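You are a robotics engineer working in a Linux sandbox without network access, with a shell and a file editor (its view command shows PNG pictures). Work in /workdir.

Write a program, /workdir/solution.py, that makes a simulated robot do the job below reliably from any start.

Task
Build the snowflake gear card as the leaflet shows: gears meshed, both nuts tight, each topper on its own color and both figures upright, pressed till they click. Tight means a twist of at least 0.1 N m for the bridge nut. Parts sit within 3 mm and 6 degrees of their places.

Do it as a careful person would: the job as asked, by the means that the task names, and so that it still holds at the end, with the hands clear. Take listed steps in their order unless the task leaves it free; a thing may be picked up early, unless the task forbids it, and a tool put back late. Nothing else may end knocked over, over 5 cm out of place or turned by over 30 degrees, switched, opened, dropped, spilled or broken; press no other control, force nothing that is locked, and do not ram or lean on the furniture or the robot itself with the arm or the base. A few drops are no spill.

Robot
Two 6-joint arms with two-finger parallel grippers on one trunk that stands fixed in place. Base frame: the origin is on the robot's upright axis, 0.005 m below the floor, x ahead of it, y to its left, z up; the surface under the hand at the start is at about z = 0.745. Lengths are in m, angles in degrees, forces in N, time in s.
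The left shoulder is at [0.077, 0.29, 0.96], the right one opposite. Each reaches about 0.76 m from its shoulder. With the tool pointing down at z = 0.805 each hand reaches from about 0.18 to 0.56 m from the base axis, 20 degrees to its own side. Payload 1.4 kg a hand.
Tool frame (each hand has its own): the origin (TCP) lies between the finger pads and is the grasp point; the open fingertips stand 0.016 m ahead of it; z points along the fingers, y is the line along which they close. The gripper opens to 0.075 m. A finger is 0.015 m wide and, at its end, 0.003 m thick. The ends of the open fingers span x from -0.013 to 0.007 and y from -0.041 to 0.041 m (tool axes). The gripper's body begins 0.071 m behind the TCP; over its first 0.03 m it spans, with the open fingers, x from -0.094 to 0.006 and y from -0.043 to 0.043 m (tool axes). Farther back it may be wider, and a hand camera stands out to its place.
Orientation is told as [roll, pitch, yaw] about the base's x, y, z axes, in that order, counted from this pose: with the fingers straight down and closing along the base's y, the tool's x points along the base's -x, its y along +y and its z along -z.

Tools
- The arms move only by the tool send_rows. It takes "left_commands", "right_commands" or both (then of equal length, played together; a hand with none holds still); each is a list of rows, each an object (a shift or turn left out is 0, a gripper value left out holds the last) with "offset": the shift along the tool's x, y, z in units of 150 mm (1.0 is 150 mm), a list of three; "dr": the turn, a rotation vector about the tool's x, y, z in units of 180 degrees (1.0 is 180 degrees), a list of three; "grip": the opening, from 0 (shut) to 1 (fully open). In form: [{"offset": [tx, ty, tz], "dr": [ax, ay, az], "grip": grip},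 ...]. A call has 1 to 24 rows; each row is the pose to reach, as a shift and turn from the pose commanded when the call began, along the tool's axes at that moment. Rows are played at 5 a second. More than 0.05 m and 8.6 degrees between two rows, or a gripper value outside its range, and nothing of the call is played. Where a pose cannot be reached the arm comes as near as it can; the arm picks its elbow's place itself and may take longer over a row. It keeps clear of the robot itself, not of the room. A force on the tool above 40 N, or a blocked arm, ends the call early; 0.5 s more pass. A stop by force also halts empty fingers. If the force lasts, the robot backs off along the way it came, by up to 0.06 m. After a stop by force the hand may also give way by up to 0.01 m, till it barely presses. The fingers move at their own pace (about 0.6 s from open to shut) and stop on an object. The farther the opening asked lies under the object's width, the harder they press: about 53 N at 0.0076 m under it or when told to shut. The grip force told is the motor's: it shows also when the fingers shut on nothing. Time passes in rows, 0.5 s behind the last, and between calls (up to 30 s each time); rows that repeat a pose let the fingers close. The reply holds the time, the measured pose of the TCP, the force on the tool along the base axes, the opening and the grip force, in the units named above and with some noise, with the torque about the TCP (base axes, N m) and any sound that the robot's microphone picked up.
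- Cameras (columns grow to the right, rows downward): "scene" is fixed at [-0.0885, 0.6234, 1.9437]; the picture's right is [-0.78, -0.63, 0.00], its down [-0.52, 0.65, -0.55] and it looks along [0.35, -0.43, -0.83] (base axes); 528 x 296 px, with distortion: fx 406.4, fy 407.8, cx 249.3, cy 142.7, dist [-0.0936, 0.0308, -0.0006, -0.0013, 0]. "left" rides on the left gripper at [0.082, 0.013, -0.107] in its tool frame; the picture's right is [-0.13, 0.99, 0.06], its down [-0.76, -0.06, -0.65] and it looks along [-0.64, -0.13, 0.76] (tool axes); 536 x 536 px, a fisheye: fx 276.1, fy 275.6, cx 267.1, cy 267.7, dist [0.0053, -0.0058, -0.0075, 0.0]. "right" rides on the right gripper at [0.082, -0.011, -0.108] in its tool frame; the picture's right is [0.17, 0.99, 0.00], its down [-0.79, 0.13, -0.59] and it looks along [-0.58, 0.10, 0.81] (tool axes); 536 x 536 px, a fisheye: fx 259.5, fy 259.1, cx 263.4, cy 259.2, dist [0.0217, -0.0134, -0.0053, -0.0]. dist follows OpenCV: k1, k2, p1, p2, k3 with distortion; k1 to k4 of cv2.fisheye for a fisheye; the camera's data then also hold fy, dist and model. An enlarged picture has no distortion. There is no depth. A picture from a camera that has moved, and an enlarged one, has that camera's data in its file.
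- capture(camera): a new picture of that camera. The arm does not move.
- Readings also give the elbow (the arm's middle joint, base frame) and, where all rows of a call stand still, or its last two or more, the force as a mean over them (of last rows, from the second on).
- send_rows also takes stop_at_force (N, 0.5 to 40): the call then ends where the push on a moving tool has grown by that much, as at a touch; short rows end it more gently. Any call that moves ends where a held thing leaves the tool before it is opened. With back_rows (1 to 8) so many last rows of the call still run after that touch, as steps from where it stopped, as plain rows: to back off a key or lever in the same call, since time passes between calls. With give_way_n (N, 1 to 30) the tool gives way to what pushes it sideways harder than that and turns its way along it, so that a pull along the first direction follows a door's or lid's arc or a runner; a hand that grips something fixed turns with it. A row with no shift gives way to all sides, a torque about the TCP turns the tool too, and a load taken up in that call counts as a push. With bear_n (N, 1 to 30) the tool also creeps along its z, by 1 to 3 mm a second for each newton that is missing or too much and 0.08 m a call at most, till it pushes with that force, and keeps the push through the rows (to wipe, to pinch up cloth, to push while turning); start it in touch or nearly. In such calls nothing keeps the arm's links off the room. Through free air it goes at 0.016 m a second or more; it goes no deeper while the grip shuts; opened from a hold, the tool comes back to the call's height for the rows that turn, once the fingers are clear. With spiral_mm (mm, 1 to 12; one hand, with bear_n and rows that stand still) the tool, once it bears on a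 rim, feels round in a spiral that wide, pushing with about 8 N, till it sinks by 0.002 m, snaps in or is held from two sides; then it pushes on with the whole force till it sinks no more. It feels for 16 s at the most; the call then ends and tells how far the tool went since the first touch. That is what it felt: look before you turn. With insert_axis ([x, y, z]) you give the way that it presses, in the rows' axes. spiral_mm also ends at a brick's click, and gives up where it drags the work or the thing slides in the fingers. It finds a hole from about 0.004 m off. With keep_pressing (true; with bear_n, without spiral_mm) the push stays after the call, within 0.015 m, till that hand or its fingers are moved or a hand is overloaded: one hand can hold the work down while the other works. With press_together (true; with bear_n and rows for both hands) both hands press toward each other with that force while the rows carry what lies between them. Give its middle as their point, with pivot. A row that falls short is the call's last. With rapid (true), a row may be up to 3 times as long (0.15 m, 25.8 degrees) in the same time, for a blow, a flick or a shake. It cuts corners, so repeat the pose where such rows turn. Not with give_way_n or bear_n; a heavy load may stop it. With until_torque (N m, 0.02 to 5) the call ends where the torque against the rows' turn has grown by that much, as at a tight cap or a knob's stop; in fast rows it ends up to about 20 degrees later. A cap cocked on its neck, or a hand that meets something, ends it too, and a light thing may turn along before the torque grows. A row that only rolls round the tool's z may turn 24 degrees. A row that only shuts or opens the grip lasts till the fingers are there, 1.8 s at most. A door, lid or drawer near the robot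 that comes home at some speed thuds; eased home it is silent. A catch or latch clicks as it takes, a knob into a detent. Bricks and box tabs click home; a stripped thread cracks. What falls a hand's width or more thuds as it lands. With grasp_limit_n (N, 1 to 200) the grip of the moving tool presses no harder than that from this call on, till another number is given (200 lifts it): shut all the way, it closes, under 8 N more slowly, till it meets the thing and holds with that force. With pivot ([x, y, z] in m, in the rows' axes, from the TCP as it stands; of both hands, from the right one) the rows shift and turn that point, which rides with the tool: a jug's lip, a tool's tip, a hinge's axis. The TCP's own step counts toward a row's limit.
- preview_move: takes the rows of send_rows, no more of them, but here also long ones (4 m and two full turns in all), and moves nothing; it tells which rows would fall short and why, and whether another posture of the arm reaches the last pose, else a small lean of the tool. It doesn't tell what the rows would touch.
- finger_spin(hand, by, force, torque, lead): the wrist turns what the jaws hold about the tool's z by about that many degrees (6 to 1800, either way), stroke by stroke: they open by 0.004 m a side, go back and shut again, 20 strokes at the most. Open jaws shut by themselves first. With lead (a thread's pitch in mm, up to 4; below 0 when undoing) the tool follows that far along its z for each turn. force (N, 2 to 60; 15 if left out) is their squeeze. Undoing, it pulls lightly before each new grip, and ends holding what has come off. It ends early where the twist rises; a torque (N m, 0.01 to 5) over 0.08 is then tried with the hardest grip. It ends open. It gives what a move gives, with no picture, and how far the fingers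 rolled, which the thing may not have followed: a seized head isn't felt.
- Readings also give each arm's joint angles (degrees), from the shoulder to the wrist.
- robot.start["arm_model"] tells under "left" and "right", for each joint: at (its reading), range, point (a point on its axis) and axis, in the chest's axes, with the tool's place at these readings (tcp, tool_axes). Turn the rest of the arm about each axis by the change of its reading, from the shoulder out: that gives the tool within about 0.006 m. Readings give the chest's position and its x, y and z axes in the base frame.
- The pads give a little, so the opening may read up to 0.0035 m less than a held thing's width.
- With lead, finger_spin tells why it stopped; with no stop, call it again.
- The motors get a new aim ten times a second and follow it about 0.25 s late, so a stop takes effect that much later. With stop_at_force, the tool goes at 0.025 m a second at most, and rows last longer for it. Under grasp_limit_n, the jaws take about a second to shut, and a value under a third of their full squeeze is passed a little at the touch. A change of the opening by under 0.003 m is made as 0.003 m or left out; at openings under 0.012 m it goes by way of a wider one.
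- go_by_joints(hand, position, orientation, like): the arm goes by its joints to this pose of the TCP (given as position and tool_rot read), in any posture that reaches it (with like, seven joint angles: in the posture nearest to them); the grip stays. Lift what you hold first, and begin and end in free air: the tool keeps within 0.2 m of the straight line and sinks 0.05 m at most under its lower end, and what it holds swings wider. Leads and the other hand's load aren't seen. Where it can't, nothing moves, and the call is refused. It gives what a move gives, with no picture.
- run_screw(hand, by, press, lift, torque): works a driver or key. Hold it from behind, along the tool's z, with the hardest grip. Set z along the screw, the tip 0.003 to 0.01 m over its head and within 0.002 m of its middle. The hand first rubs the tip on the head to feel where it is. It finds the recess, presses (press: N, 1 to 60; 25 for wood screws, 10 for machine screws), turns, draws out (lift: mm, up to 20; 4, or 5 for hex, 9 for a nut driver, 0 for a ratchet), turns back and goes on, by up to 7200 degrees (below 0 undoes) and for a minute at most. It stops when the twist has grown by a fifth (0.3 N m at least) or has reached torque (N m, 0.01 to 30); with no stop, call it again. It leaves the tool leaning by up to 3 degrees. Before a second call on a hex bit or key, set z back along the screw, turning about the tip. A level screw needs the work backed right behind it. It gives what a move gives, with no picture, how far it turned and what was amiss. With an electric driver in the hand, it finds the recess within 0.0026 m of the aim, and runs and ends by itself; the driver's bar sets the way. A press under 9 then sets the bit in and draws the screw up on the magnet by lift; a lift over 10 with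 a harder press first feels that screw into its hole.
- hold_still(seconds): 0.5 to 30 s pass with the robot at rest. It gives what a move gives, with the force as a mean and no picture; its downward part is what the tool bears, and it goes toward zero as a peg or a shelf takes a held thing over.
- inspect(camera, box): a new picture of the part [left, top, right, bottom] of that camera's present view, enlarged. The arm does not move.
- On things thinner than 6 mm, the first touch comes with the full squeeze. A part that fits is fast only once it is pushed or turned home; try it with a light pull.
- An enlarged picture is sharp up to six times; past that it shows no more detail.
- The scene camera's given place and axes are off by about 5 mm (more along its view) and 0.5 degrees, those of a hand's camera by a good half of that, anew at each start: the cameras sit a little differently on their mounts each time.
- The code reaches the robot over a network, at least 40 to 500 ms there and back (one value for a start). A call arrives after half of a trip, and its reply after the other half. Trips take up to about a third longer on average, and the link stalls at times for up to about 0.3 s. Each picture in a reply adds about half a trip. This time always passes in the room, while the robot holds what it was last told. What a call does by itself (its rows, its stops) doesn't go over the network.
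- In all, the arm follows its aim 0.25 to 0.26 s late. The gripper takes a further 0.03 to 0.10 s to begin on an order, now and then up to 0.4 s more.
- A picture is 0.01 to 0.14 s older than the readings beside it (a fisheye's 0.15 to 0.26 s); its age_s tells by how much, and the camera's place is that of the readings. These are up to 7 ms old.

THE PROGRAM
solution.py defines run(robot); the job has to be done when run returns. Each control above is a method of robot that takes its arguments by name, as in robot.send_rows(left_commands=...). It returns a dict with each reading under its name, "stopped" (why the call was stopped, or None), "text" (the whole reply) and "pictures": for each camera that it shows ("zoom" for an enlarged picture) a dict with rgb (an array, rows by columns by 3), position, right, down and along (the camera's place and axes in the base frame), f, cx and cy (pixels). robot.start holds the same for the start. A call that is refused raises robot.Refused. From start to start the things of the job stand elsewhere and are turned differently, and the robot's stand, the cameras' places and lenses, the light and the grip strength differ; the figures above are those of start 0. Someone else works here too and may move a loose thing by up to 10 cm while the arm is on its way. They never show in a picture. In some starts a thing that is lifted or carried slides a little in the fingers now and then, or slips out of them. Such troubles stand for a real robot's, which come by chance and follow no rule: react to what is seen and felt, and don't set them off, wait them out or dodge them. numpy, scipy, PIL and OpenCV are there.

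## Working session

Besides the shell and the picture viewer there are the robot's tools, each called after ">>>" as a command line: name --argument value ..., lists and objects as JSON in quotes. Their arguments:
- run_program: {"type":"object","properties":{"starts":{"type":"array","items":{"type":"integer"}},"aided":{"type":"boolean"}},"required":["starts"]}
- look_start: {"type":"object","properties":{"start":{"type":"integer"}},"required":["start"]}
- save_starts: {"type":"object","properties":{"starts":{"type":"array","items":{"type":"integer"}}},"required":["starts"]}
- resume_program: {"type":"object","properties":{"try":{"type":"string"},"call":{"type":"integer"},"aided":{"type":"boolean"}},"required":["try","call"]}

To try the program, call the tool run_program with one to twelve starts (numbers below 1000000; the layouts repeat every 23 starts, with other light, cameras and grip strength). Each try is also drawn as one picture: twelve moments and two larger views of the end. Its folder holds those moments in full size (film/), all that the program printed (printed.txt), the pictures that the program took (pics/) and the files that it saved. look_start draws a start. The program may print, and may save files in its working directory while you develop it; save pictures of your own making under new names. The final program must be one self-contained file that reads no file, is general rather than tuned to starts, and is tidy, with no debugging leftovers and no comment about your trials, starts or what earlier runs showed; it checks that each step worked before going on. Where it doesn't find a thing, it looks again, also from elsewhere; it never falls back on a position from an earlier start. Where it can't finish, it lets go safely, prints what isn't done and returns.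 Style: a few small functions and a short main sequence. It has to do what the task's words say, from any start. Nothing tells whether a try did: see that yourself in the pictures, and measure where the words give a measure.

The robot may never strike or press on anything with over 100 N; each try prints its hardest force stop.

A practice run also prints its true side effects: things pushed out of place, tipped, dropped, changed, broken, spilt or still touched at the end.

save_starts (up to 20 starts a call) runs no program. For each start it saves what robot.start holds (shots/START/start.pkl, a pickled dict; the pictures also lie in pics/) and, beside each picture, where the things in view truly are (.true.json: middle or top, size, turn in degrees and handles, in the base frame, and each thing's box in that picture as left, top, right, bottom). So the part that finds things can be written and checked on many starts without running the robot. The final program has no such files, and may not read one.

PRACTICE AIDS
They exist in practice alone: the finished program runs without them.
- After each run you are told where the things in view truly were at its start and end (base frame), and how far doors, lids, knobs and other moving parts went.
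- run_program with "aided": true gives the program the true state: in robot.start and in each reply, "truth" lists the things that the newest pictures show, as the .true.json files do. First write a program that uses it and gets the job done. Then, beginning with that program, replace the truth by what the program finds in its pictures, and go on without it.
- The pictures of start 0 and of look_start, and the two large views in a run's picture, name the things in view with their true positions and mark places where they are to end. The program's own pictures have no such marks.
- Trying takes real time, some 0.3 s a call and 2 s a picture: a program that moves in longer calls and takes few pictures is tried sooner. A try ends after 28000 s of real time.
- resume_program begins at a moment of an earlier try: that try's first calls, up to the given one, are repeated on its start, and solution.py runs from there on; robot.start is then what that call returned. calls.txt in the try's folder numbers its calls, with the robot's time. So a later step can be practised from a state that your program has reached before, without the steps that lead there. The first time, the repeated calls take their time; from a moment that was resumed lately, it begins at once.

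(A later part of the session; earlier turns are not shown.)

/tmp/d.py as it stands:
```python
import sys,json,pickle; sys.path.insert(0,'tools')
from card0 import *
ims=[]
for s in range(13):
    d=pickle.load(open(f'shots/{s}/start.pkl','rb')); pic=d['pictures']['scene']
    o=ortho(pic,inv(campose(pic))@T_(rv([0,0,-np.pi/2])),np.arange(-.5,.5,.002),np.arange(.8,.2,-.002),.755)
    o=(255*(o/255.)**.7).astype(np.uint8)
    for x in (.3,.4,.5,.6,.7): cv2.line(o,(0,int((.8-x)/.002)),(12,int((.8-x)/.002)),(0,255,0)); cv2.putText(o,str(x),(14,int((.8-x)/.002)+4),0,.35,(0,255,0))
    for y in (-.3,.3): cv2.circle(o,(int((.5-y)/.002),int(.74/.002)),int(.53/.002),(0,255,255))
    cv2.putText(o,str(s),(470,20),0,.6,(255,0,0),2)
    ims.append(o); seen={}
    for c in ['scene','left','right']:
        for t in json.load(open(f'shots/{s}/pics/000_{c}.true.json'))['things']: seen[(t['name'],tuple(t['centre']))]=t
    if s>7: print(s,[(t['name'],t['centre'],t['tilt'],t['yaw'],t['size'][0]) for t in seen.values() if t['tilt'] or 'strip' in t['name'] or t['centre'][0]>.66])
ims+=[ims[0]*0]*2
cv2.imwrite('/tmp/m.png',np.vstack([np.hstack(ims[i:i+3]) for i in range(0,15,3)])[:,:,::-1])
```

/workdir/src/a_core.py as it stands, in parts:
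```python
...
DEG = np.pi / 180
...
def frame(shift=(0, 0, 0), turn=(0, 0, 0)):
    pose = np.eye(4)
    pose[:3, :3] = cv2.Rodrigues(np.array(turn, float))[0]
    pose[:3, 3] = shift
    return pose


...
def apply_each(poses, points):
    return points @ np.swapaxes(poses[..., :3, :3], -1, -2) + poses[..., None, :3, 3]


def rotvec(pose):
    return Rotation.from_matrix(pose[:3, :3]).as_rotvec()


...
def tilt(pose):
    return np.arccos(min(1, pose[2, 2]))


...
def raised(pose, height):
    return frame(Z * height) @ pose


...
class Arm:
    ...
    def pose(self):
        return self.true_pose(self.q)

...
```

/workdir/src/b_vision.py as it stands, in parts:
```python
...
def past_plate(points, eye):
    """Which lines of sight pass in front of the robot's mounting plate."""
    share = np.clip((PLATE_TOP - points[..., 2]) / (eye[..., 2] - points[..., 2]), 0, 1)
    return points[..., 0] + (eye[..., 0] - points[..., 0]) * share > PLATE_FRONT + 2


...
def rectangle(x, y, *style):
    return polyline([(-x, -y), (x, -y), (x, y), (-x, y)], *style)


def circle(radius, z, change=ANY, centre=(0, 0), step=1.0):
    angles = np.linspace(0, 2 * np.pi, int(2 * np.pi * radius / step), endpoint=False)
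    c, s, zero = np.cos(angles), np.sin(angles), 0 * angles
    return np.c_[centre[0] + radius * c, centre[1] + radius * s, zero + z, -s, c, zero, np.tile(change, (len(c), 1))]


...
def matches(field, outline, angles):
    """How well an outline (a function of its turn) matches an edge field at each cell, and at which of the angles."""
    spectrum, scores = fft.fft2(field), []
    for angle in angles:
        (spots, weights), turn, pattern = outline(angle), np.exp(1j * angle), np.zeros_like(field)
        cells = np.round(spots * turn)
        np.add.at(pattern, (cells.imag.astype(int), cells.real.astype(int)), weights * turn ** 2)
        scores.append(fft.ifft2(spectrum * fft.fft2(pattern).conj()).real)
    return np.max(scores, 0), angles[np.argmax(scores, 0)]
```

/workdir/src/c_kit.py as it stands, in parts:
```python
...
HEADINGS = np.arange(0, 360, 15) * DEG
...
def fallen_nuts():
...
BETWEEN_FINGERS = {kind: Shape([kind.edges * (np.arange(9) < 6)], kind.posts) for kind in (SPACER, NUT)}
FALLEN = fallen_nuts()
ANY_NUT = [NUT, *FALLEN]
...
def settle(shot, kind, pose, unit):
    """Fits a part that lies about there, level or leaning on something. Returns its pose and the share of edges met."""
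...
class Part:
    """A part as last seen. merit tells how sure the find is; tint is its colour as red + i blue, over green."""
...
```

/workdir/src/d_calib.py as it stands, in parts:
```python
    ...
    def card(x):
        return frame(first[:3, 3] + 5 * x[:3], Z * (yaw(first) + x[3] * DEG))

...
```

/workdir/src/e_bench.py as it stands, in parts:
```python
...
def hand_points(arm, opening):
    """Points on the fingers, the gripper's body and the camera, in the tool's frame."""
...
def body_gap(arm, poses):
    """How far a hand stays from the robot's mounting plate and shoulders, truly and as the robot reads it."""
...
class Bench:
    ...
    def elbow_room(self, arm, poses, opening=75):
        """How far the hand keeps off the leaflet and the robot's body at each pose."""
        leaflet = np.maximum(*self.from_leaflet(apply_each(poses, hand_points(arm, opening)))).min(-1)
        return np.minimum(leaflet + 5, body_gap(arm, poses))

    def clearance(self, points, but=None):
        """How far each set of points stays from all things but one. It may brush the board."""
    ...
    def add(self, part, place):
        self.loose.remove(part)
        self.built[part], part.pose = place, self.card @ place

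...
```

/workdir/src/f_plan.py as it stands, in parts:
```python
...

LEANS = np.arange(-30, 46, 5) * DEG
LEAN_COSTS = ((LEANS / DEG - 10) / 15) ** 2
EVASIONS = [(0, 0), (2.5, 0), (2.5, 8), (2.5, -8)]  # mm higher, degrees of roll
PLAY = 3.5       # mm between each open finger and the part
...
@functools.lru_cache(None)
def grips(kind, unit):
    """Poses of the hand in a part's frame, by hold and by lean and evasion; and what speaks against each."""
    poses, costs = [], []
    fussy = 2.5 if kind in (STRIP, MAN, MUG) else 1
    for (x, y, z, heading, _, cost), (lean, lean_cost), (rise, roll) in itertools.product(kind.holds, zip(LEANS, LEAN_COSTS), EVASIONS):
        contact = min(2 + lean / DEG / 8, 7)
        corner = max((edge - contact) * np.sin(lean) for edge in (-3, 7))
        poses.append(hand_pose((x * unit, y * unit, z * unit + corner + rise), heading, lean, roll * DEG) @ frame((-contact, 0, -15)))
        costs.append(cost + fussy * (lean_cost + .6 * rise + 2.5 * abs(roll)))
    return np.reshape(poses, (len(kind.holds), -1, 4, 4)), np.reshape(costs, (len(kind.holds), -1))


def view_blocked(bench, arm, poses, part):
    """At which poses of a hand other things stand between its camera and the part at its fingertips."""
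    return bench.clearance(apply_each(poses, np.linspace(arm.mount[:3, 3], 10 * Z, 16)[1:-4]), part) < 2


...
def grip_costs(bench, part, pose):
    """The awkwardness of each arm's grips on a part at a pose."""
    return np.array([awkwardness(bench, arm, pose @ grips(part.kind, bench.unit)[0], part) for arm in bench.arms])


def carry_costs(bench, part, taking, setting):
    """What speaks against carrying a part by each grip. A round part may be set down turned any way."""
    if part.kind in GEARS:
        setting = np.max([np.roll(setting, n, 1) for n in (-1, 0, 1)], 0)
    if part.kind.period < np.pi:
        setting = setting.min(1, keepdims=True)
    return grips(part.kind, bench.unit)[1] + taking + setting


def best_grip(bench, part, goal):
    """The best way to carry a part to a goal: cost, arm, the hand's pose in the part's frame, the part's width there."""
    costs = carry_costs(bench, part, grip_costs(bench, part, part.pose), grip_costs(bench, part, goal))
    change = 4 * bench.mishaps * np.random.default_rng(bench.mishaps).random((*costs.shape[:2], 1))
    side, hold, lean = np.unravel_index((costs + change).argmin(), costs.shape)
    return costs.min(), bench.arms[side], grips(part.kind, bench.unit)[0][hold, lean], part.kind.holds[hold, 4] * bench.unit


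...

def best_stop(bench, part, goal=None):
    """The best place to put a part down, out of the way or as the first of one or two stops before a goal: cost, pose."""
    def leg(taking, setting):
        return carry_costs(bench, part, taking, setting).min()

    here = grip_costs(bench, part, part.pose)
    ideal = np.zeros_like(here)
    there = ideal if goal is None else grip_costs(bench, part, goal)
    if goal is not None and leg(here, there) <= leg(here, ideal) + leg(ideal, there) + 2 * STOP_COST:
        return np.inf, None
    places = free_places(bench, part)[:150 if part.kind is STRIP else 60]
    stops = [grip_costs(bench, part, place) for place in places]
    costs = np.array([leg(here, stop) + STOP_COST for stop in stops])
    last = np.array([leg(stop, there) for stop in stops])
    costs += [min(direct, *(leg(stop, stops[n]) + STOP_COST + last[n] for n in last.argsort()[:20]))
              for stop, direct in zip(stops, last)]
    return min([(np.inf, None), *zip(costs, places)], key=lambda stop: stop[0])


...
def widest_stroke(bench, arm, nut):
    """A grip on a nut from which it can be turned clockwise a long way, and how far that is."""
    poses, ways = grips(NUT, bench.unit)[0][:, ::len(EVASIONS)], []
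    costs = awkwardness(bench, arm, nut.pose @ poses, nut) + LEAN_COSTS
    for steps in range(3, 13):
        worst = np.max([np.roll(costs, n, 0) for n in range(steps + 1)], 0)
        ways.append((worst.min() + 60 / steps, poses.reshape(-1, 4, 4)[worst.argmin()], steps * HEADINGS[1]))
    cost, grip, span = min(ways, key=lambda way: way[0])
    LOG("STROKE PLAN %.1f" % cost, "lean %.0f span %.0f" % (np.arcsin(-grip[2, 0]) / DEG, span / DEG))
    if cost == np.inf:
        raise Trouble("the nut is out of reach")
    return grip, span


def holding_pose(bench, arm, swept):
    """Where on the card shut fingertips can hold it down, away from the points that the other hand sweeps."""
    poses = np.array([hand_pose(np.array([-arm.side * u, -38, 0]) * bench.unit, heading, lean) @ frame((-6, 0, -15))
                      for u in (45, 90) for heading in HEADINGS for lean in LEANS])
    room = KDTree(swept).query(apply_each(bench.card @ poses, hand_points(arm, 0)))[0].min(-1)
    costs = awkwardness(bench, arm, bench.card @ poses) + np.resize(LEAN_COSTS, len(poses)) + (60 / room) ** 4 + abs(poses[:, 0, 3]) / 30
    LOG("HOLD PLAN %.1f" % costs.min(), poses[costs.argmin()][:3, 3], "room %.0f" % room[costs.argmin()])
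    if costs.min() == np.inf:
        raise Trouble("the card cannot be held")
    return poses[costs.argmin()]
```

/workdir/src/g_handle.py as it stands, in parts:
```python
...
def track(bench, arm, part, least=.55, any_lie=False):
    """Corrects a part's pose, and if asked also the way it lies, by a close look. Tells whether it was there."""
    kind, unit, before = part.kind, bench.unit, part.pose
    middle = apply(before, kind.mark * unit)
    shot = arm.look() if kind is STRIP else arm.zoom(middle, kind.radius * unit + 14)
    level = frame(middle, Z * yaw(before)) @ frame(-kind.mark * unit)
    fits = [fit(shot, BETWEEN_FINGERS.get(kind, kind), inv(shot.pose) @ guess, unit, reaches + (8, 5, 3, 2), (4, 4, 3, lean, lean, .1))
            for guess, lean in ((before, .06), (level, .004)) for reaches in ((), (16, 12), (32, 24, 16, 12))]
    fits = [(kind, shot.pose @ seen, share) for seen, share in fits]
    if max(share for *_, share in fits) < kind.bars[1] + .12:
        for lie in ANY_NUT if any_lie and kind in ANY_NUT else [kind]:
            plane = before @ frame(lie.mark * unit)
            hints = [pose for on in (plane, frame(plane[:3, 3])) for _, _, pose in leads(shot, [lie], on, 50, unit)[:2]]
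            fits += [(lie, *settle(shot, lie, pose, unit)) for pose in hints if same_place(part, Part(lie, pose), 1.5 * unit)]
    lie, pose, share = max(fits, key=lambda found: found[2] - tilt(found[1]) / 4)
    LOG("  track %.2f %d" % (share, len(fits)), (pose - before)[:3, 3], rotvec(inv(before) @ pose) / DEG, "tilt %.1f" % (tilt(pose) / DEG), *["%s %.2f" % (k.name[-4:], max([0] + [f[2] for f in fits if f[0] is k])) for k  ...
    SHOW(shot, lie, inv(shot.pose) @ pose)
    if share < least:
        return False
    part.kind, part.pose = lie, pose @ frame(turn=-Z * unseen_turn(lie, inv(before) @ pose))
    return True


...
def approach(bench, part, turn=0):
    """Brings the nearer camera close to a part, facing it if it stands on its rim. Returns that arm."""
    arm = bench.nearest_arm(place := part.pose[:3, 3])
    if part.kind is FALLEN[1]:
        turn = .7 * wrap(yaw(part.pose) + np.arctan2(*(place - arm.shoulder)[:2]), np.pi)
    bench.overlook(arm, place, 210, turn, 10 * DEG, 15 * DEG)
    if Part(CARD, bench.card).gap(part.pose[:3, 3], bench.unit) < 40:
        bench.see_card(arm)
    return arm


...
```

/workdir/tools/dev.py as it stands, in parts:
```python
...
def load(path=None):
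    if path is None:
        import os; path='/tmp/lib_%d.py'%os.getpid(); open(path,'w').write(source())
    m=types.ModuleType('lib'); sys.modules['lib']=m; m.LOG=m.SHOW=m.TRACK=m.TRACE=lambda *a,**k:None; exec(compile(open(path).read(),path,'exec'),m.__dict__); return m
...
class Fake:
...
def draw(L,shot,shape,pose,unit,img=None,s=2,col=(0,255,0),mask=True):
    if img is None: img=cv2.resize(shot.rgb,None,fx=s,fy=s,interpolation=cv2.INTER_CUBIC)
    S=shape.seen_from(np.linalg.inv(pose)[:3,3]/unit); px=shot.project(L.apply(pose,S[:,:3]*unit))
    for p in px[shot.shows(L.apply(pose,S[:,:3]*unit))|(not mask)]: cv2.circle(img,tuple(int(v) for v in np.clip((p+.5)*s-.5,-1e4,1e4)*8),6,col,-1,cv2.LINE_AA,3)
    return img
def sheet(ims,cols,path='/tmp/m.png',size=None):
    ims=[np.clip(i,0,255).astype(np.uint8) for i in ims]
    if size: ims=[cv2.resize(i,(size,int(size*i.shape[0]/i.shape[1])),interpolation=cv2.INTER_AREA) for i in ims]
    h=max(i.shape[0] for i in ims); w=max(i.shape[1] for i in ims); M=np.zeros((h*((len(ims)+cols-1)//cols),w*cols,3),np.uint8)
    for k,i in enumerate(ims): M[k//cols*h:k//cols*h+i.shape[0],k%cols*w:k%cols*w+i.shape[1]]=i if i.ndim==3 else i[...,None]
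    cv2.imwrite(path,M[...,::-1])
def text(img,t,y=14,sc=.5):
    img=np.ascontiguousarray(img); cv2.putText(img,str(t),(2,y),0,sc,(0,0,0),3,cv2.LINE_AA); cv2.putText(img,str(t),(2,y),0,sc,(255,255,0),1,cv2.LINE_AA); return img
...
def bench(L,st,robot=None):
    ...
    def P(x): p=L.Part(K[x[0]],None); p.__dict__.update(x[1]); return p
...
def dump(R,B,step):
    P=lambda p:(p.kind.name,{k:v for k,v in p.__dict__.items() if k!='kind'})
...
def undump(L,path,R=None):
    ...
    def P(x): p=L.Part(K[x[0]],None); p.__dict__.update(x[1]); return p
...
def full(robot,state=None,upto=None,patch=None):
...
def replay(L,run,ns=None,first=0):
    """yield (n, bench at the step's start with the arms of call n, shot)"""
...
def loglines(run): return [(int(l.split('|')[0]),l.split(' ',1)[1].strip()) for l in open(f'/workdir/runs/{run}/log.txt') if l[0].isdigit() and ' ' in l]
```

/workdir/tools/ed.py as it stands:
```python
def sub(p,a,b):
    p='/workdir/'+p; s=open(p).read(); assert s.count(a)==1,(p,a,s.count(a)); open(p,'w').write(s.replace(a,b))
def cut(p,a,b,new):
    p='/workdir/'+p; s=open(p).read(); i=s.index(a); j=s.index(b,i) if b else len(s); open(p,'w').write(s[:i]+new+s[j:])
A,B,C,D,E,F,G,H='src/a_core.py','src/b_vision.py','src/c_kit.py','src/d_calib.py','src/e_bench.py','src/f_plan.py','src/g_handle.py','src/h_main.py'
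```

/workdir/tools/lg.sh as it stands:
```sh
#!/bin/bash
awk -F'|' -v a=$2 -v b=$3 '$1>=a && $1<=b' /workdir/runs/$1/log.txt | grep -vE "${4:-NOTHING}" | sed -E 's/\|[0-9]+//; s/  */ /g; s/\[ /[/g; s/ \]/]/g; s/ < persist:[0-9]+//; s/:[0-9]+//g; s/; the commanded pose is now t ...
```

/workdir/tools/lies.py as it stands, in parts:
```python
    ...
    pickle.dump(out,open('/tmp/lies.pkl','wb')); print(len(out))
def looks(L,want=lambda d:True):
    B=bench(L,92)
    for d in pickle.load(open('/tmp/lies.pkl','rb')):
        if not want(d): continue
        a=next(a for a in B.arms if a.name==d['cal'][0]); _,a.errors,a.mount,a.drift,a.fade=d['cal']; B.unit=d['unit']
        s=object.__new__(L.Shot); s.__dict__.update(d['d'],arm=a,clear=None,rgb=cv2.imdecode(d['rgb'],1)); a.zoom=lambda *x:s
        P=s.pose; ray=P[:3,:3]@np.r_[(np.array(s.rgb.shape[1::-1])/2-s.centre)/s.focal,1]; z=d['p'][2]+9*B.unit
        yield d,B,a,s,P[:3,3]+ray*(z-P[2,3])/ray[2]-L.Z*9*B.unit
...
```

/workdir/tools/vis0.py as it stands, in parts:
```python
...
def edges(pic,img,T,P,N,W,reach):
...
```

View /tmp/m.png

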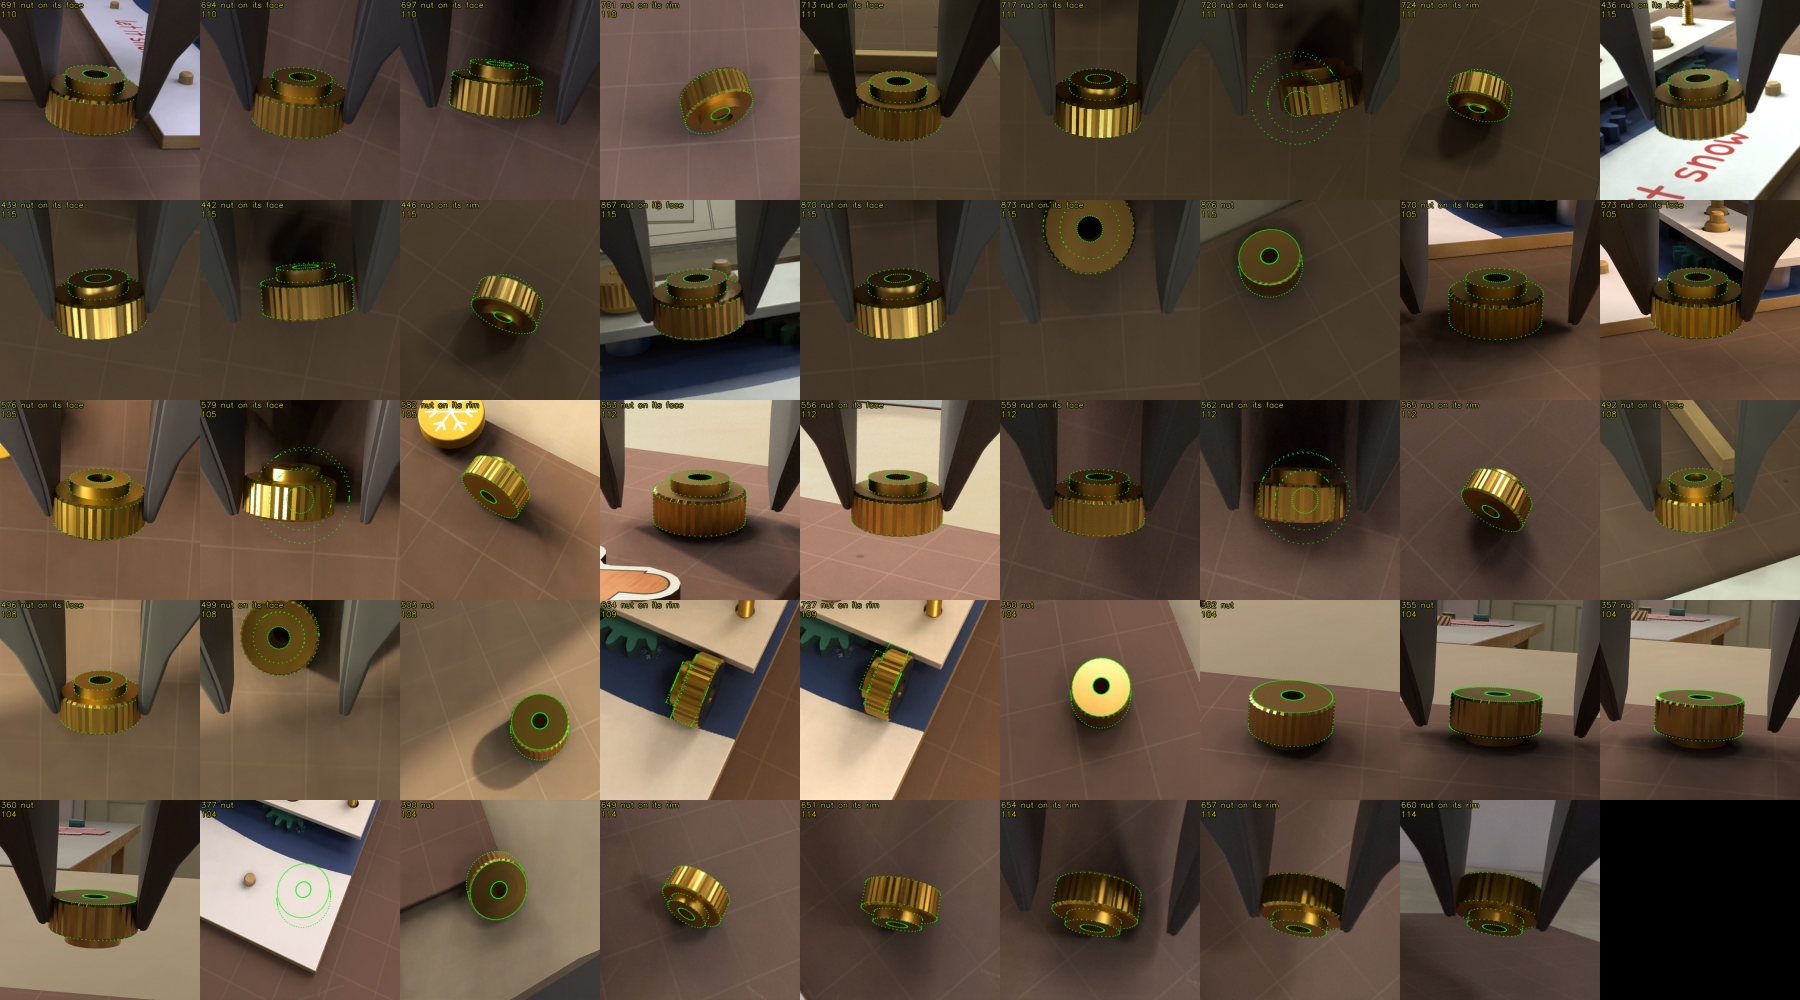

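```bash
cd /workdir; tools/lg.sh 040_start104 100 125 "  at |card" | head; tools/lg.sh 040_start104 345 391 "  at |card" | grep -E "KNOCK|PICK|WAY|track"| tail -12; cat > /tmp/a1.py <<'EOF'
import sys; sys.path.insert(0,'/workdir/tools')
from dev import *
L=load(); from lib import *
fs=sorted(glob.glob('/workdir/runs/040_start104/state_*'),key=lambda f:int(f.split('_')[-1][:-4]))
B,_=undump(L,fs[0]); print([(p.pose[:3,3],tilt(p.pose)/DEG) for p in B.loose if p.kind is NUT])
B,_=undump(L,fs[10]); p=[p for p in B.loose if p.kind is NUT][0]; print(p.pose,B.board[0][:3,3],B.board[1][0])
arm=B.arms[1]; poses=p.pose@grips(NUT,B.unit)[0][:,::4]; opening=18.6*B.unit+7
margin=np.minimum(arm.margin(poses),arm.margin(raised(poses,40)))/DEG; P=poses.reshape(-1,4,4)
air=np.minimum(B.elbow_room(arm,P,opening),body_gap(arm,raised(P,30))).reshape(margin.shape); room=B.clearance(apply_each(P,hand_points(arm,opening)),p).reshape(margin.shape); ins=past_plate(P[:,:3,3]-12*X,raised(P@arm.mount,30)[:,:3,3]).reshape(margin.shape)
np.set_printoptions(precision=0)
for h in range(24): print(int(yaw(poses[h,6]@frame(turn=Y*np.pi))/DEG),' '.join('%3d/%3d/%2d%s'%(m,a,r,' *'[int(i)]) if m>-10 else '     .     ' for m,a,r,i in list(zip(margin[h],air[h],room[h],ins[h]))[::2]))
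EOF
python /tmp/a1.py
```

```text
107 SURVEY [] {} ['teal', 'pink', 'blue', 'green', 'yellow', 'red']
107 === STEP 0 red gear cpu 33
110 track 0.14 6 [-0.39 0.38 -0.07] [-0.03 0.01 0.24] tilt 0.0
112 TROUBLE 0 sight < examine < clear_the_way < fit_part < fit_gear the part is not where it was
123 track 0.96 6 [-0.4 0.57 -1.16] [-0.01 0.1 0.05] tilt 0.0
123 WAY red gear 1.6 inf
123 PICK red gear None 1.6 right lean 15 roll 0 [369.17 85.9 758.36]
350 track 0.92 6 [-3.79 -0.01 5.15] [0.01 14.04 0.] tilt 0.0
350 WAY nut 2.7 inf
350 KNOCK 32 tilt 122 [371.13 -225.68 851.27] [140.54 -51.79 87.3]
350 PICK nut None 13.8 right lean 45 roll 0 [272.08 -388.59 759.58]
352 track 0.74 6 [2.03 0.14 -0.79] [-0.63 -0.18 0.] tilt 0.7
355 track 0.88 6 [0.57 2.96 0.89] [0.3 -0.05 -0.] tilt 0.4
357 track 0.86 6 [-0.21 -0.78 -0.18] [-0.1 -0. -0.] tilt 0.5
360 track 0.95 6 [1.16 -0.02 -0.11] [0.2 0.29 -0.] tilt 0.7
377 track 0.05 6 [-7.91 6.13 -19.54] [-117.6 33.42 0.] tilt 0.0
390 track 0.91 6 [-0.31 0.09 1.14] [-0.44 1.62 -0.] tilt 34.8
390 WAY nut inf inf
390 PICK nut None inf left lean -30 roll 0 [201.29 -419.85 757.6]
[(array([ 275.87, -388.58,  754.43]), np.float64(14.04986225503978)), (array([ 201.59, -419.95,  756.46]), np.float64(36.40814549340939))]
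[[   0.82    0.03   -0.57  201.17]
 [   0.      1.      0.05 -419.98]
 [   0.57   -0.04    0.82  758.02]
 [   0.      0.      0.      1.  ]] [432.75 -91.11 758.08] (np.float64(-1.25), np.float64(-38.75), 0, -20, 0, np.float64(353.75), np.float64(163.75))
0  19/-18/ 5   11/-31/ 5    5/-54/ 6    0/-58/ 5   -3/-62/ 5   -3/-69/-5    2/-76/-30       .     
14  13/-22/ 6    6/-33/ 5    0/-51/ 4   -2/-61/ 5   -3/-66/ 5    0/-71/ 0   -5/-79/-24       .     
29   6/-29/ 6    0/-39/ 5   -4/-48/ 4   -5/-68/ 3   -3/-66/ 4    0/-74/ 5       .           .     
44   0/-37/ 4   -5/-46/ 4   -9/-54/ 3   -8/-62/ 2   -3/-70/ 2       .           .           .     
59  -7/-46/ 2       .           .           .           .           .           .           .     
74      .           .           .           .           .           .           .           .     
89      .           .           .           .           .           .           .           .     
104      .           .           .           .           .           .           .           .     
119      .           .           .           .           .           .           .           .     
134      .           .           .           .           .           .           .           .     
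149   0/-74/-42   -5/-81/-23   -6/-83/-3*  -5/-77/ 5*      .           .           .           .     
164   8/-75/-42    2/-82/-22   -1/-81/-2*  -2/-74/ 4*  -1/-69/ 6*  -9/-71/ 7*      .           .     
179  16/-74/-41    9/-84/-21    4/-78/ 0*   0/-71/ 5*  -1/-67/ 6*   0/-69/ 5*  -9/-64/ 5*      .     
-165  23/-78/-43   15/-81/-23    8/-80/-3*   2/-73/ 5*  -1/-71/ 4*  -1/-69/ 5*   0/-69/ 6*      .     
-150  29/-76/-40   20/-81/-21   12/-82/-1*   4/-76/ 3*  -1/-72/ 4*  -4/-62/ 5*  -4/-72/ 6*  -2/-61/ 6*
-135  33/-74/-32   24/-82/-14   15/-83/ 2    6/-78/ 2*  -1/-72/ 3*  -6/-66/ 4*  -9/-71/ 4*  -7/-65/ 4*
-120  36/-78/-20   27/-83/-2   17/-81/ 1    7/-78/ 1   -1/-74/ 2*  -8/-70/ 3*      .           .     
-105  39/-77/-5   29/-78/ 1   18/-78/ 1    8/-77/ 1   -1/-76/ 2       .           .           .     
-90  39/-68/ 1   29/-72/ 1   19/-74/ 1    8/-75/ 1   -1/-76/ 1       .           .           .     
-75  38/-59/ 2   28/-64/ 2   18/-69/ 2    8/-72/ 1   -2/-75/ 1       .           .           .     
-60  36/-49/ 3   26/-56/ 3   17/-63/ 2    7/-68/ 1   -2/-73/ 2       .           .           .     
-45  33/-40/ 5   24/-48/ 5   15/-56/ 4    6/-67/ 3   -2/-71/ 3       .           .           .     
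-30  29/-31/ 7   20/-41/ 6   12/-52/ 5    4/-61/ 5   -3/-67/ 5   -9/-75/ 0       .           .     
-15  24/-24/ 7   16/-34/ 7    9/-54/ 6    2/-57/ 4   -3/-64/ 5   -6/-72/-5   -5/-79/-30    0/-85/-56*
```

View /workdir/runs/040_start104/film.png

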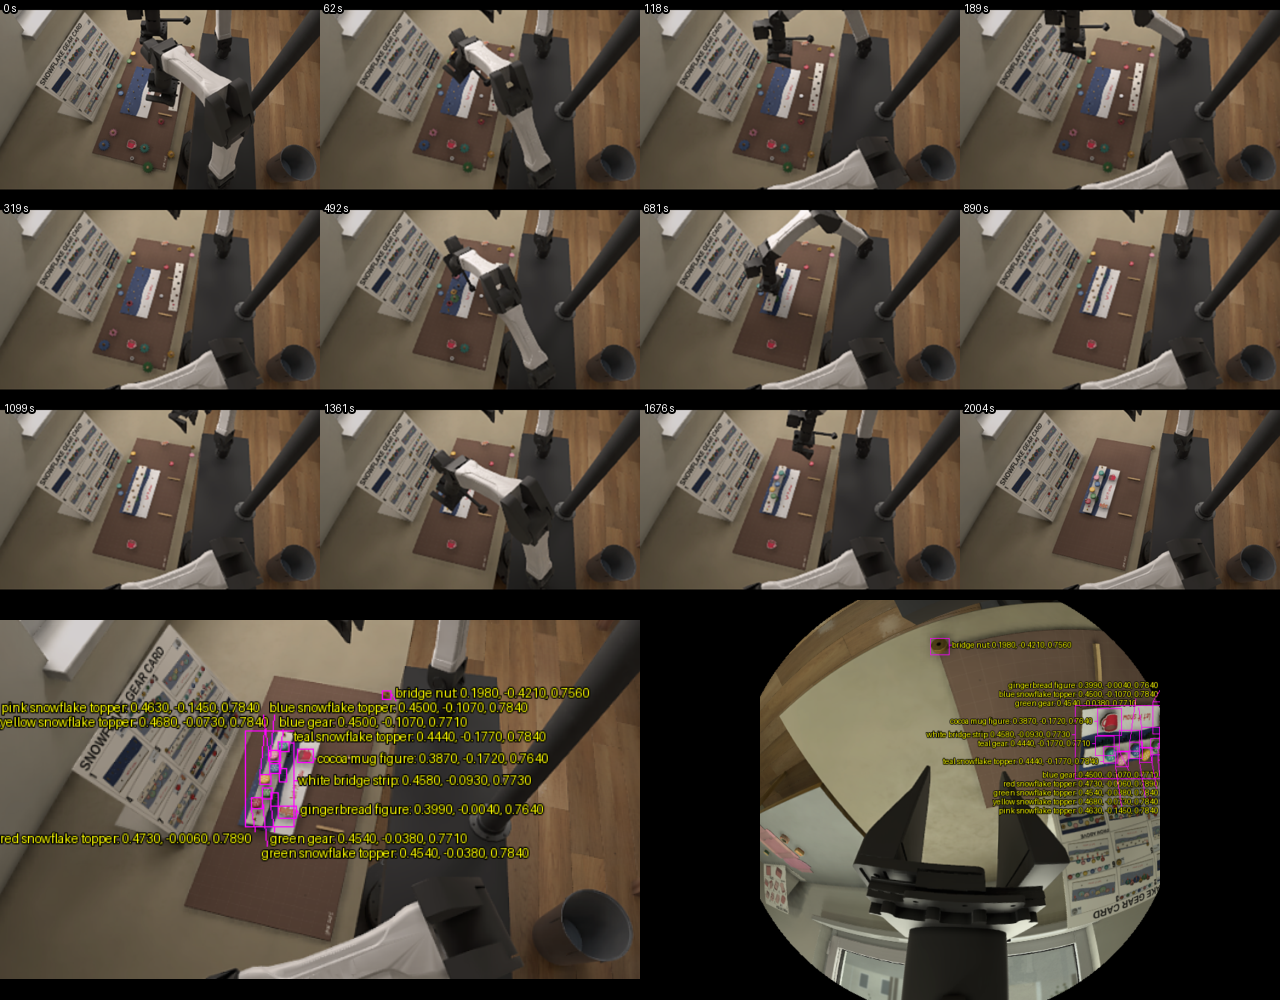

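```bash
cd /workdir; cat > /tmp/a2.py <<'EOF'
import sys; sys.path.insert(0,'/workdir/tools')
from dev import *
L=load(); from lib import *
im=np.full((700,1100,3),255,np.uint8); im2=im.copy(); T=[]
col={'gear':(255,0,0),'topper':(0,160,0),'nut':(200,150,0),'spacer':(90,90,90),'strip':(0,0,255),'man':(200,0,200),'mug':(0,180,200)}
for st in range(92,115):
    B=bench(L,st); print(st%23,B.card[:2,3].round(),round(yaw(B.card)/DEG),'board',np.round(B.board[1][0])[[0,1,5,6]],end='; ' if st%3 else '\n')
    for p in B.loose:
        c=col[p.kind.name.split()[-1]]; u,v,_=(inv(B.card)@p.pose)[:3,3]; x,y,_=p.pose[:3,3]
        for I,a,b,d in((im,550+u,300-v,(inv(B.card)@p.pose)[:2,2]*(1,-1)),(im2,550-y,800-x,-p.pose[1::-1,2])):
            cv2.circle(I,(int(a),int(b)),3,c,-1)
            if tilt(p.pose)>7*DEG: cv2.line(I,(int(a),int(b)),(int(a+50*d[0]),int(b+50*d[1])),c,2)
        if tilt(p.pose)>15*DEG: T.append((st%23,p.kind.name,int(tilt(p.pose)/DEG),int(x),int(y)))
    b=B.board[1][0]; cv2.rectangle(im,(int(550+b[0]-b[5]),int(300-b[1]-b[6])),(int(550+b[0]+b[5]),int(300-b[1]+b[6])),(200,200,200),1)
cv2.line(im2,(0,800-166),(1100,800-166),(0,0,0)); print(T)
sheet([im,im2],2,size=900)
EOF
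python /tmp/a2.py
```

```text
0 [495.  52.] -92 board [  0. -40. 348. 170.]; 1 [464. -21.] -89 board [ -4. -40. 346. 170.]
2 [539. -17.] -87 board [  0. -41. 358. 169.]; 3 [548.   8.] -84 board [  0. -42. 345. 172.]; 4 [506.  -2.] -92 board [ -1. -40. 341. 165.]
5 [493. -11.] -90 board [ -1. -41. 361. 164.]; 6 [539.  16.] -86 board [  0. -40. 355. 162.]; 7 [497.  67.] -92 board [  0. -41. 362. 169.]
8 [417.  62.] -91 board [ -1. -40. 351. 168.]; 9 [481.  11.] -95 board [ -1. -42. 351. 172.]; 10 [545. -20.] -87 board [ -1. -38. 364. 162.]
11 [417.  44.] -97 board [  0. -41. 338. 176.]; 12 [433. -91.] -95 board [ -1. -39. 354. 164.]; 13 [477. -18.] -89 board [  0. -42. 338. 175.]
14 [446. 141.] -85 board [ -1. -41. 349. 176.]; 15 [534. -53.] -93 board [ -1. -41. 339. 171.]; 16 [534. -26.] -89 board [ -2. -39. 340. 164.]
17 [495. -60.] -93 board [  0. -41. 365. 174.]; 18 [458. 136.] -88 board [  0. -39. 338. 166.]; 19 [536. -59.] -94 board [ -1. -41. 359. 166.]
20 [517. 117.] -89 board [ -2. -41. 358. 171.]; 21 [513.   3.] -87 board [ -2. -41. 340. 171.]; 22 [412. -74.] -93 board [ -1. -41. 351. 174.]
[(1, 'nut', 15, 324, 17), (6, 'spacer', 16, 336, 324), (6, 'spacer', 31, 539, -341), (9, 'nut', 15, 353, -109), (10, 'nut', 17, 418, -167), (10, 'strip', 19, 327, -61), (12, 'nut', 36, 201, -419), (20, 'nut', 15, 359, 155), (20, 'strip', 21, 401, 105), (22, 'spacer', 18, 343, -396)]
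```

View /tmp/m.png

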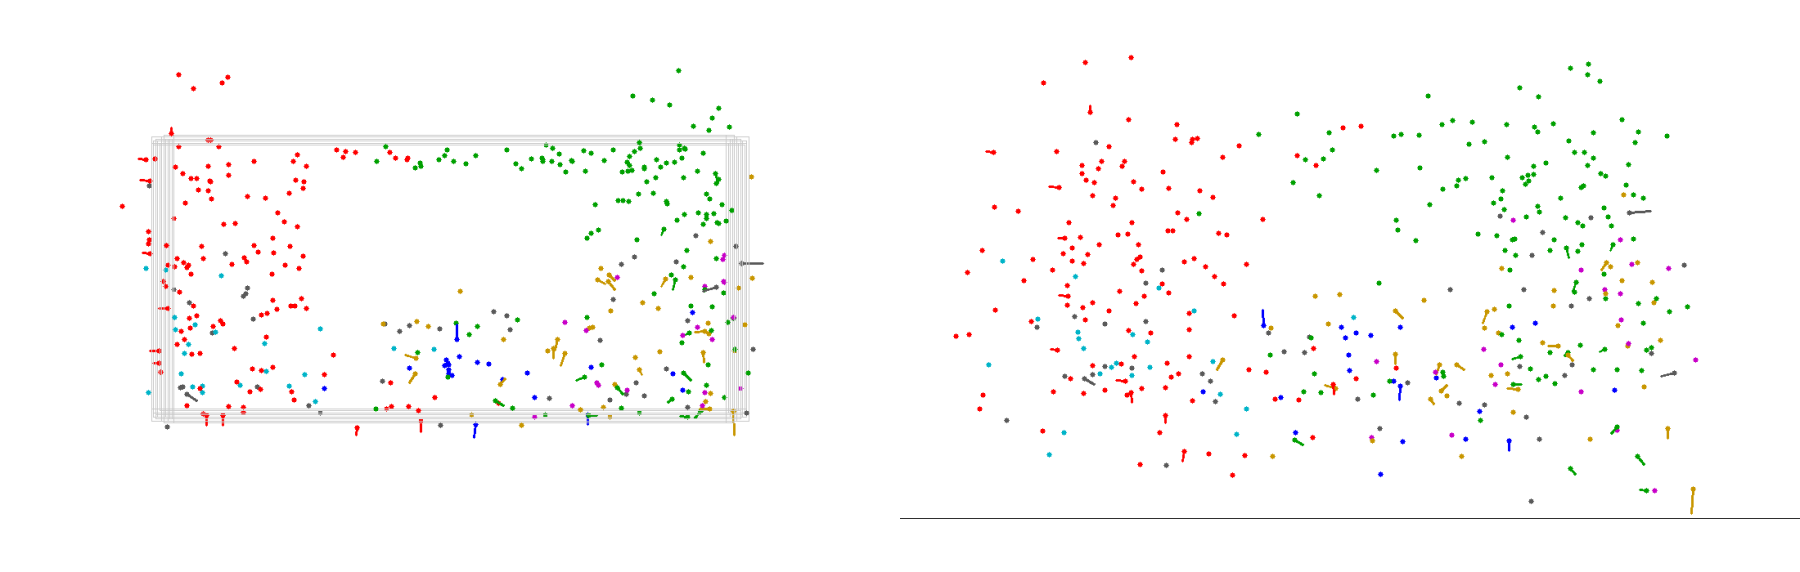

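```bash
cd /workdir; grep -E "PICK (topper pink|ginger|topper)" runs/040_start104/log.txt | cut -c1-100; sed -i 's/^arm=B.arms\[1\];/L.LEANS=np.arange(-80,-4,5)*DEG; arm=B.arms[1];/; s/\[::2\]))$/[:9]))/; s/^for h in range(24)/for h in(21,22,23,0,1,2,3,4)/' /tmp/a1.py; python /tmp/a1.py | tail -8
```

```text
665|1390 PICK topper teal 2.1 right lean 20 roll 0 [548.41 -98.87 757.27]
688|1429 PICK topper pink 6.8 right lean -20 roll 0 [ 198.64 -361.15  753.98]
716|1477 PICK topper blue 1.7 right lean 20 roll 0 [530.11 -57.31 757.73]
748|1530 PICK topper yellow 1.5 right lean 10 roll 0 [ 522.95 -318.66  757.15]
781|1591 PICK topper green 1.8 right lean 10 roll 0 [ 534.46 -262.97  757.87]
830|1676 PICK topper red 1.2 right lean 15 roll 0 [ 305.86 -278.66  758.75]
865|1738 PICK gingerbread man None 1.3 right lean 10 roll 0 [ 361.74 -422.21  757.7 ]
885|1795 PICK gingerbread man None 1.1 right lean 10 roll 0 [ 408.12 -269.38  757.93]
-36   6/  3/-26*  10/  0/-16*  14/ -4/-6*  19/ -8/ 3*  23/-13/ 4   27/-17/ 4   31/-22/ 4   36/-26/ 5   40/-31/ 5 
-24  11/ 15/-13*  15/ 11/-2*  19/  7/ 6*  23/  2/ 6*  28/ -1/ 6*  32/ -6/ 7   36/-11/ 7   40/-16/ 7   38/-21/ 7 
-13  16/ 24/-2*  20/ 20/ 7*  24/ 16/ 7*  29/ 11/ 7*  33/  7/ 7*  37/  2/ 7*  41/ -3/ 7   37/ -8/ 7   33/-13/ 7 
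-2  21/ 29/-5*  26/ 26/ 4*  30/ 22/ 4*  34/ 17/ 4*  38/ 13/ 4*  40/  8/ 4*  35/  2/ 4   31/ -2/ 5   27/ -7/ 5 
9  26/ 26/-9*  31/ 22/-4*  35/ 18/ 3*  40/ 13/ 4*  38/  9/ 4*  34/  4/ 4*  29/ -1/ 5   25/ -6/ 5   21/-11/ 6 
20  31/ 18/-20*  36/ 14/-10*  41/ 10/-6*  37/  5/ 3*  32/  0/ 4*  27/ -3/ 4*  23/ -8/ 5   18/-13/ 5   14/-19/ 6 
32  36/  6/-35*  40/  2/-25*  36/ -1/-16*  31/ -5/-7*  26/ -9/-2*  21/-14/ 3   17/-19/ 2   12/-23/ 3    7/-28/ 4 
44  30/ -9/-50*  31/-10/-41*  30/-14/-32*  25/-18/-23*  20/-22/-14   15/-26/-8   11/-30/-2    6/-34/-2    1/-39/ 0 
```

```bash
cd /workdir; cat > /tmp/e3.py <<'EOF'
import sys; sys.path.insert(0,'/workdir/tools')
from ed import *
sub(F,'''LEANS = np.arange(-30, 46, 5) * DEG
LEAN_COSTS = ((LEANS / DEG - 10) / 15) ** 2
''','''LEANS = np.arange(45, -66, -5) * DEG
LEAN_COSTS = ((LEANS / DEG - 10) / 15) ** 2
LEVEL = 16       # how many of the leans suit a part that lies level
''')
sub(F,"def grips(kind, unit):","def grips(kind, unit, count=LEVEL):")
sub(F,'''    poses, costs = [], []
    fussy''','''    poses, costs, leans = [], [], zip(LEANS[:count], LEAN_COSTS)
    fussy''')
sub(F,"itertools.product(kind.holds, zip(LEANS, LEAN_COSTS), EVASIONS)","itertools.product(kind.holds, leans, EVASIONS)")
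sub(F,'''def view_blocked(''','''def grips_on(bench, part):
    return grips(part.kind, bench.unit, LEVEL + int(tilt(part.pose) / (5 * DEG)))


def view_blocked(''')
sub(F,"pose @ grips(part.kind, bench.unit)[0], part)","pose @ grips_on(bench, part)[0], part)")
sub(F,"return grips(part.kind, bench.unit)[1] +","return grips_on(bench, part)[1] +")
sub(F,"bench.arms[side], grips(part.kind, bench.unit)[0][hold, lean]","bench.arms[side], grips_on(bench, part)[0][hold, lean]")
sub(F,"nut.pose @ poses, nut) + LEAN_COSTS","nut.pose @ poses, nut) + LEAN_COSTS[:LEVEL]")
sub(F,"for heading in HEADINGS for lean in LEANS])","for heading in HEADINGS for lean in LEANS[:LEVEL]])")
sub(F,"np.resize(LEAN_COSTS, len(poses)) + (60 / room) ** 4 + abs(poses[:, 0, 3]) / 30","(60 / room) ** 4 + abs(poses[:, 0, 3]) / 30\n    costs += np.resize(LEAN_COSTS[:LEVEL], len(poses))")
sub(F,'''    stops = [grip_costs(bench, part, place) for place in places]
''','''    if tilt(part.pose) > 8 * DEG:
        places[::2] = [aslant(bench, part, place) for place in places[::2]]
    stops = [grip_costs(bench, part, place) + 5 * tilt(place) for place in places]
''')
sub(F,'''def best_stop(''','''def aslant(bench, part, place):
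    """The pose in which a part touches down at a place if it keeps the slant that it has."""
    pose = frame(place[:3, 3], np.cross(Z, part.pose[:3, 2])) @ frame(turn=rotvec(place))
    return raised(pose, -(part.kind.edges[:, :2] @ pose[2, :2]).min() * bench.unit)


def best_stop(''')
sub(B,"np.add.at(pattern, (cells.imag.astype(int), cells.real.astype(int)), weights * turn ** 2)","np.add.at(pattern, tuple(np.int_([cells.imag, cells.real]) % len(field)), weights * turn ** 2)")
sub(G,'''            fits += [(lie, *settle(shot, lie, pose, unit)) for pose in hints''','''            hints += [pose @ frame(turn=Z * np.pi) for pose in hints if lie is ON_RIM]
            fits += [(lie, *settle(shot, lie, pose, unit)) for pose in hints''')
sub(G,"part.kind is FALLEN[1]","part.kind is ON_RIM")
sub(C,"FALLEN = fallen_nuts()","FALLEN = ON_FACE, ON_RIM = fallen_nuts()")
EOF
python /tmp/e3.py; cat > /tmp/l8.py <<'EOF'
import sys,re; sys.path.insert(0,'/workdir/tools')
from dev import *
L=load(); out=[]
for run in sorted(glob.glob('/workdir/runs/040_start*')):
    run=run.split('/')[-1]; ll=loglines(run); want={n:l for n,l in ll if l.startswith('track') and ' rim ' in l}
    for n,B,s in replay(L,run,want):
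        a=s.arm; d={k:v for k,v in s.__dict__.items() if k not in('arm','rgb','clear','truth')}
        out.append(dict(run=run,n=n,log=want[n],unit=B.unit,d=d,cal=(a.name,a.errors,a.mount,a.drift,a.fade),rgb=cv2.imencode('.png',s.rgb)[1],p=B.board[0][:3,3]))
pickle.dump(out,open('/tmp/lies40.pkl','wb')); print(len(out))
EOF
python /tmp/l8.py; sed -i "s#def looks(L,want=lambda d:True):#def looks(L,want=lambda d:True,path='/tmp/lies.pkl'):#; s#for d in pickle.load(open('/tmp/lies.pkl','rb')):#for d in pickle.load(open(path,'rb')):#" tools/lies.py; cat > /tmp/l9.py <<'EOF'
import sys; sys.path.insert(0,'/workdir/tools')
from lies import *
L=load(); ims=[]; cur={}
L.SHOW=lambda s,k,T:cur.update(im=draw(L,s,k,T,cur['u'],s=1)[::-1,::-1]); L.LOG=lambda *a:cur.update(t=' '.join(x.split()[-1][1:] for x in a[4:]) or a[0])
def sh(d): return list(map(float,d['log'].split()[-5::2]))
for d,B,a,s,p in looks(L,lambda d:max(sh(d))<.7 or np.argmax(sh(d))==2,'/tmp/lies40.pkl'):
    cur['u']=B.unit; part=L.Part(L.NUT,L.frame(p)); L.track(B,a,part,any_lie=True)
    ims.append(text(text(cv2.resize(cur['im'],(180,180),interpolation=cv2.INTER_AREA),'%s/%d %s'%(d['run'][9:],d['n'],max(sh(d)))),cur['t'],174))
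print(len(ims)); sheet(ims,10)
EOF
time python /tmp/l9.py
```

```text
109
71
real	0m44.780s
user	0m44.668s
sys	0m0.271s
```

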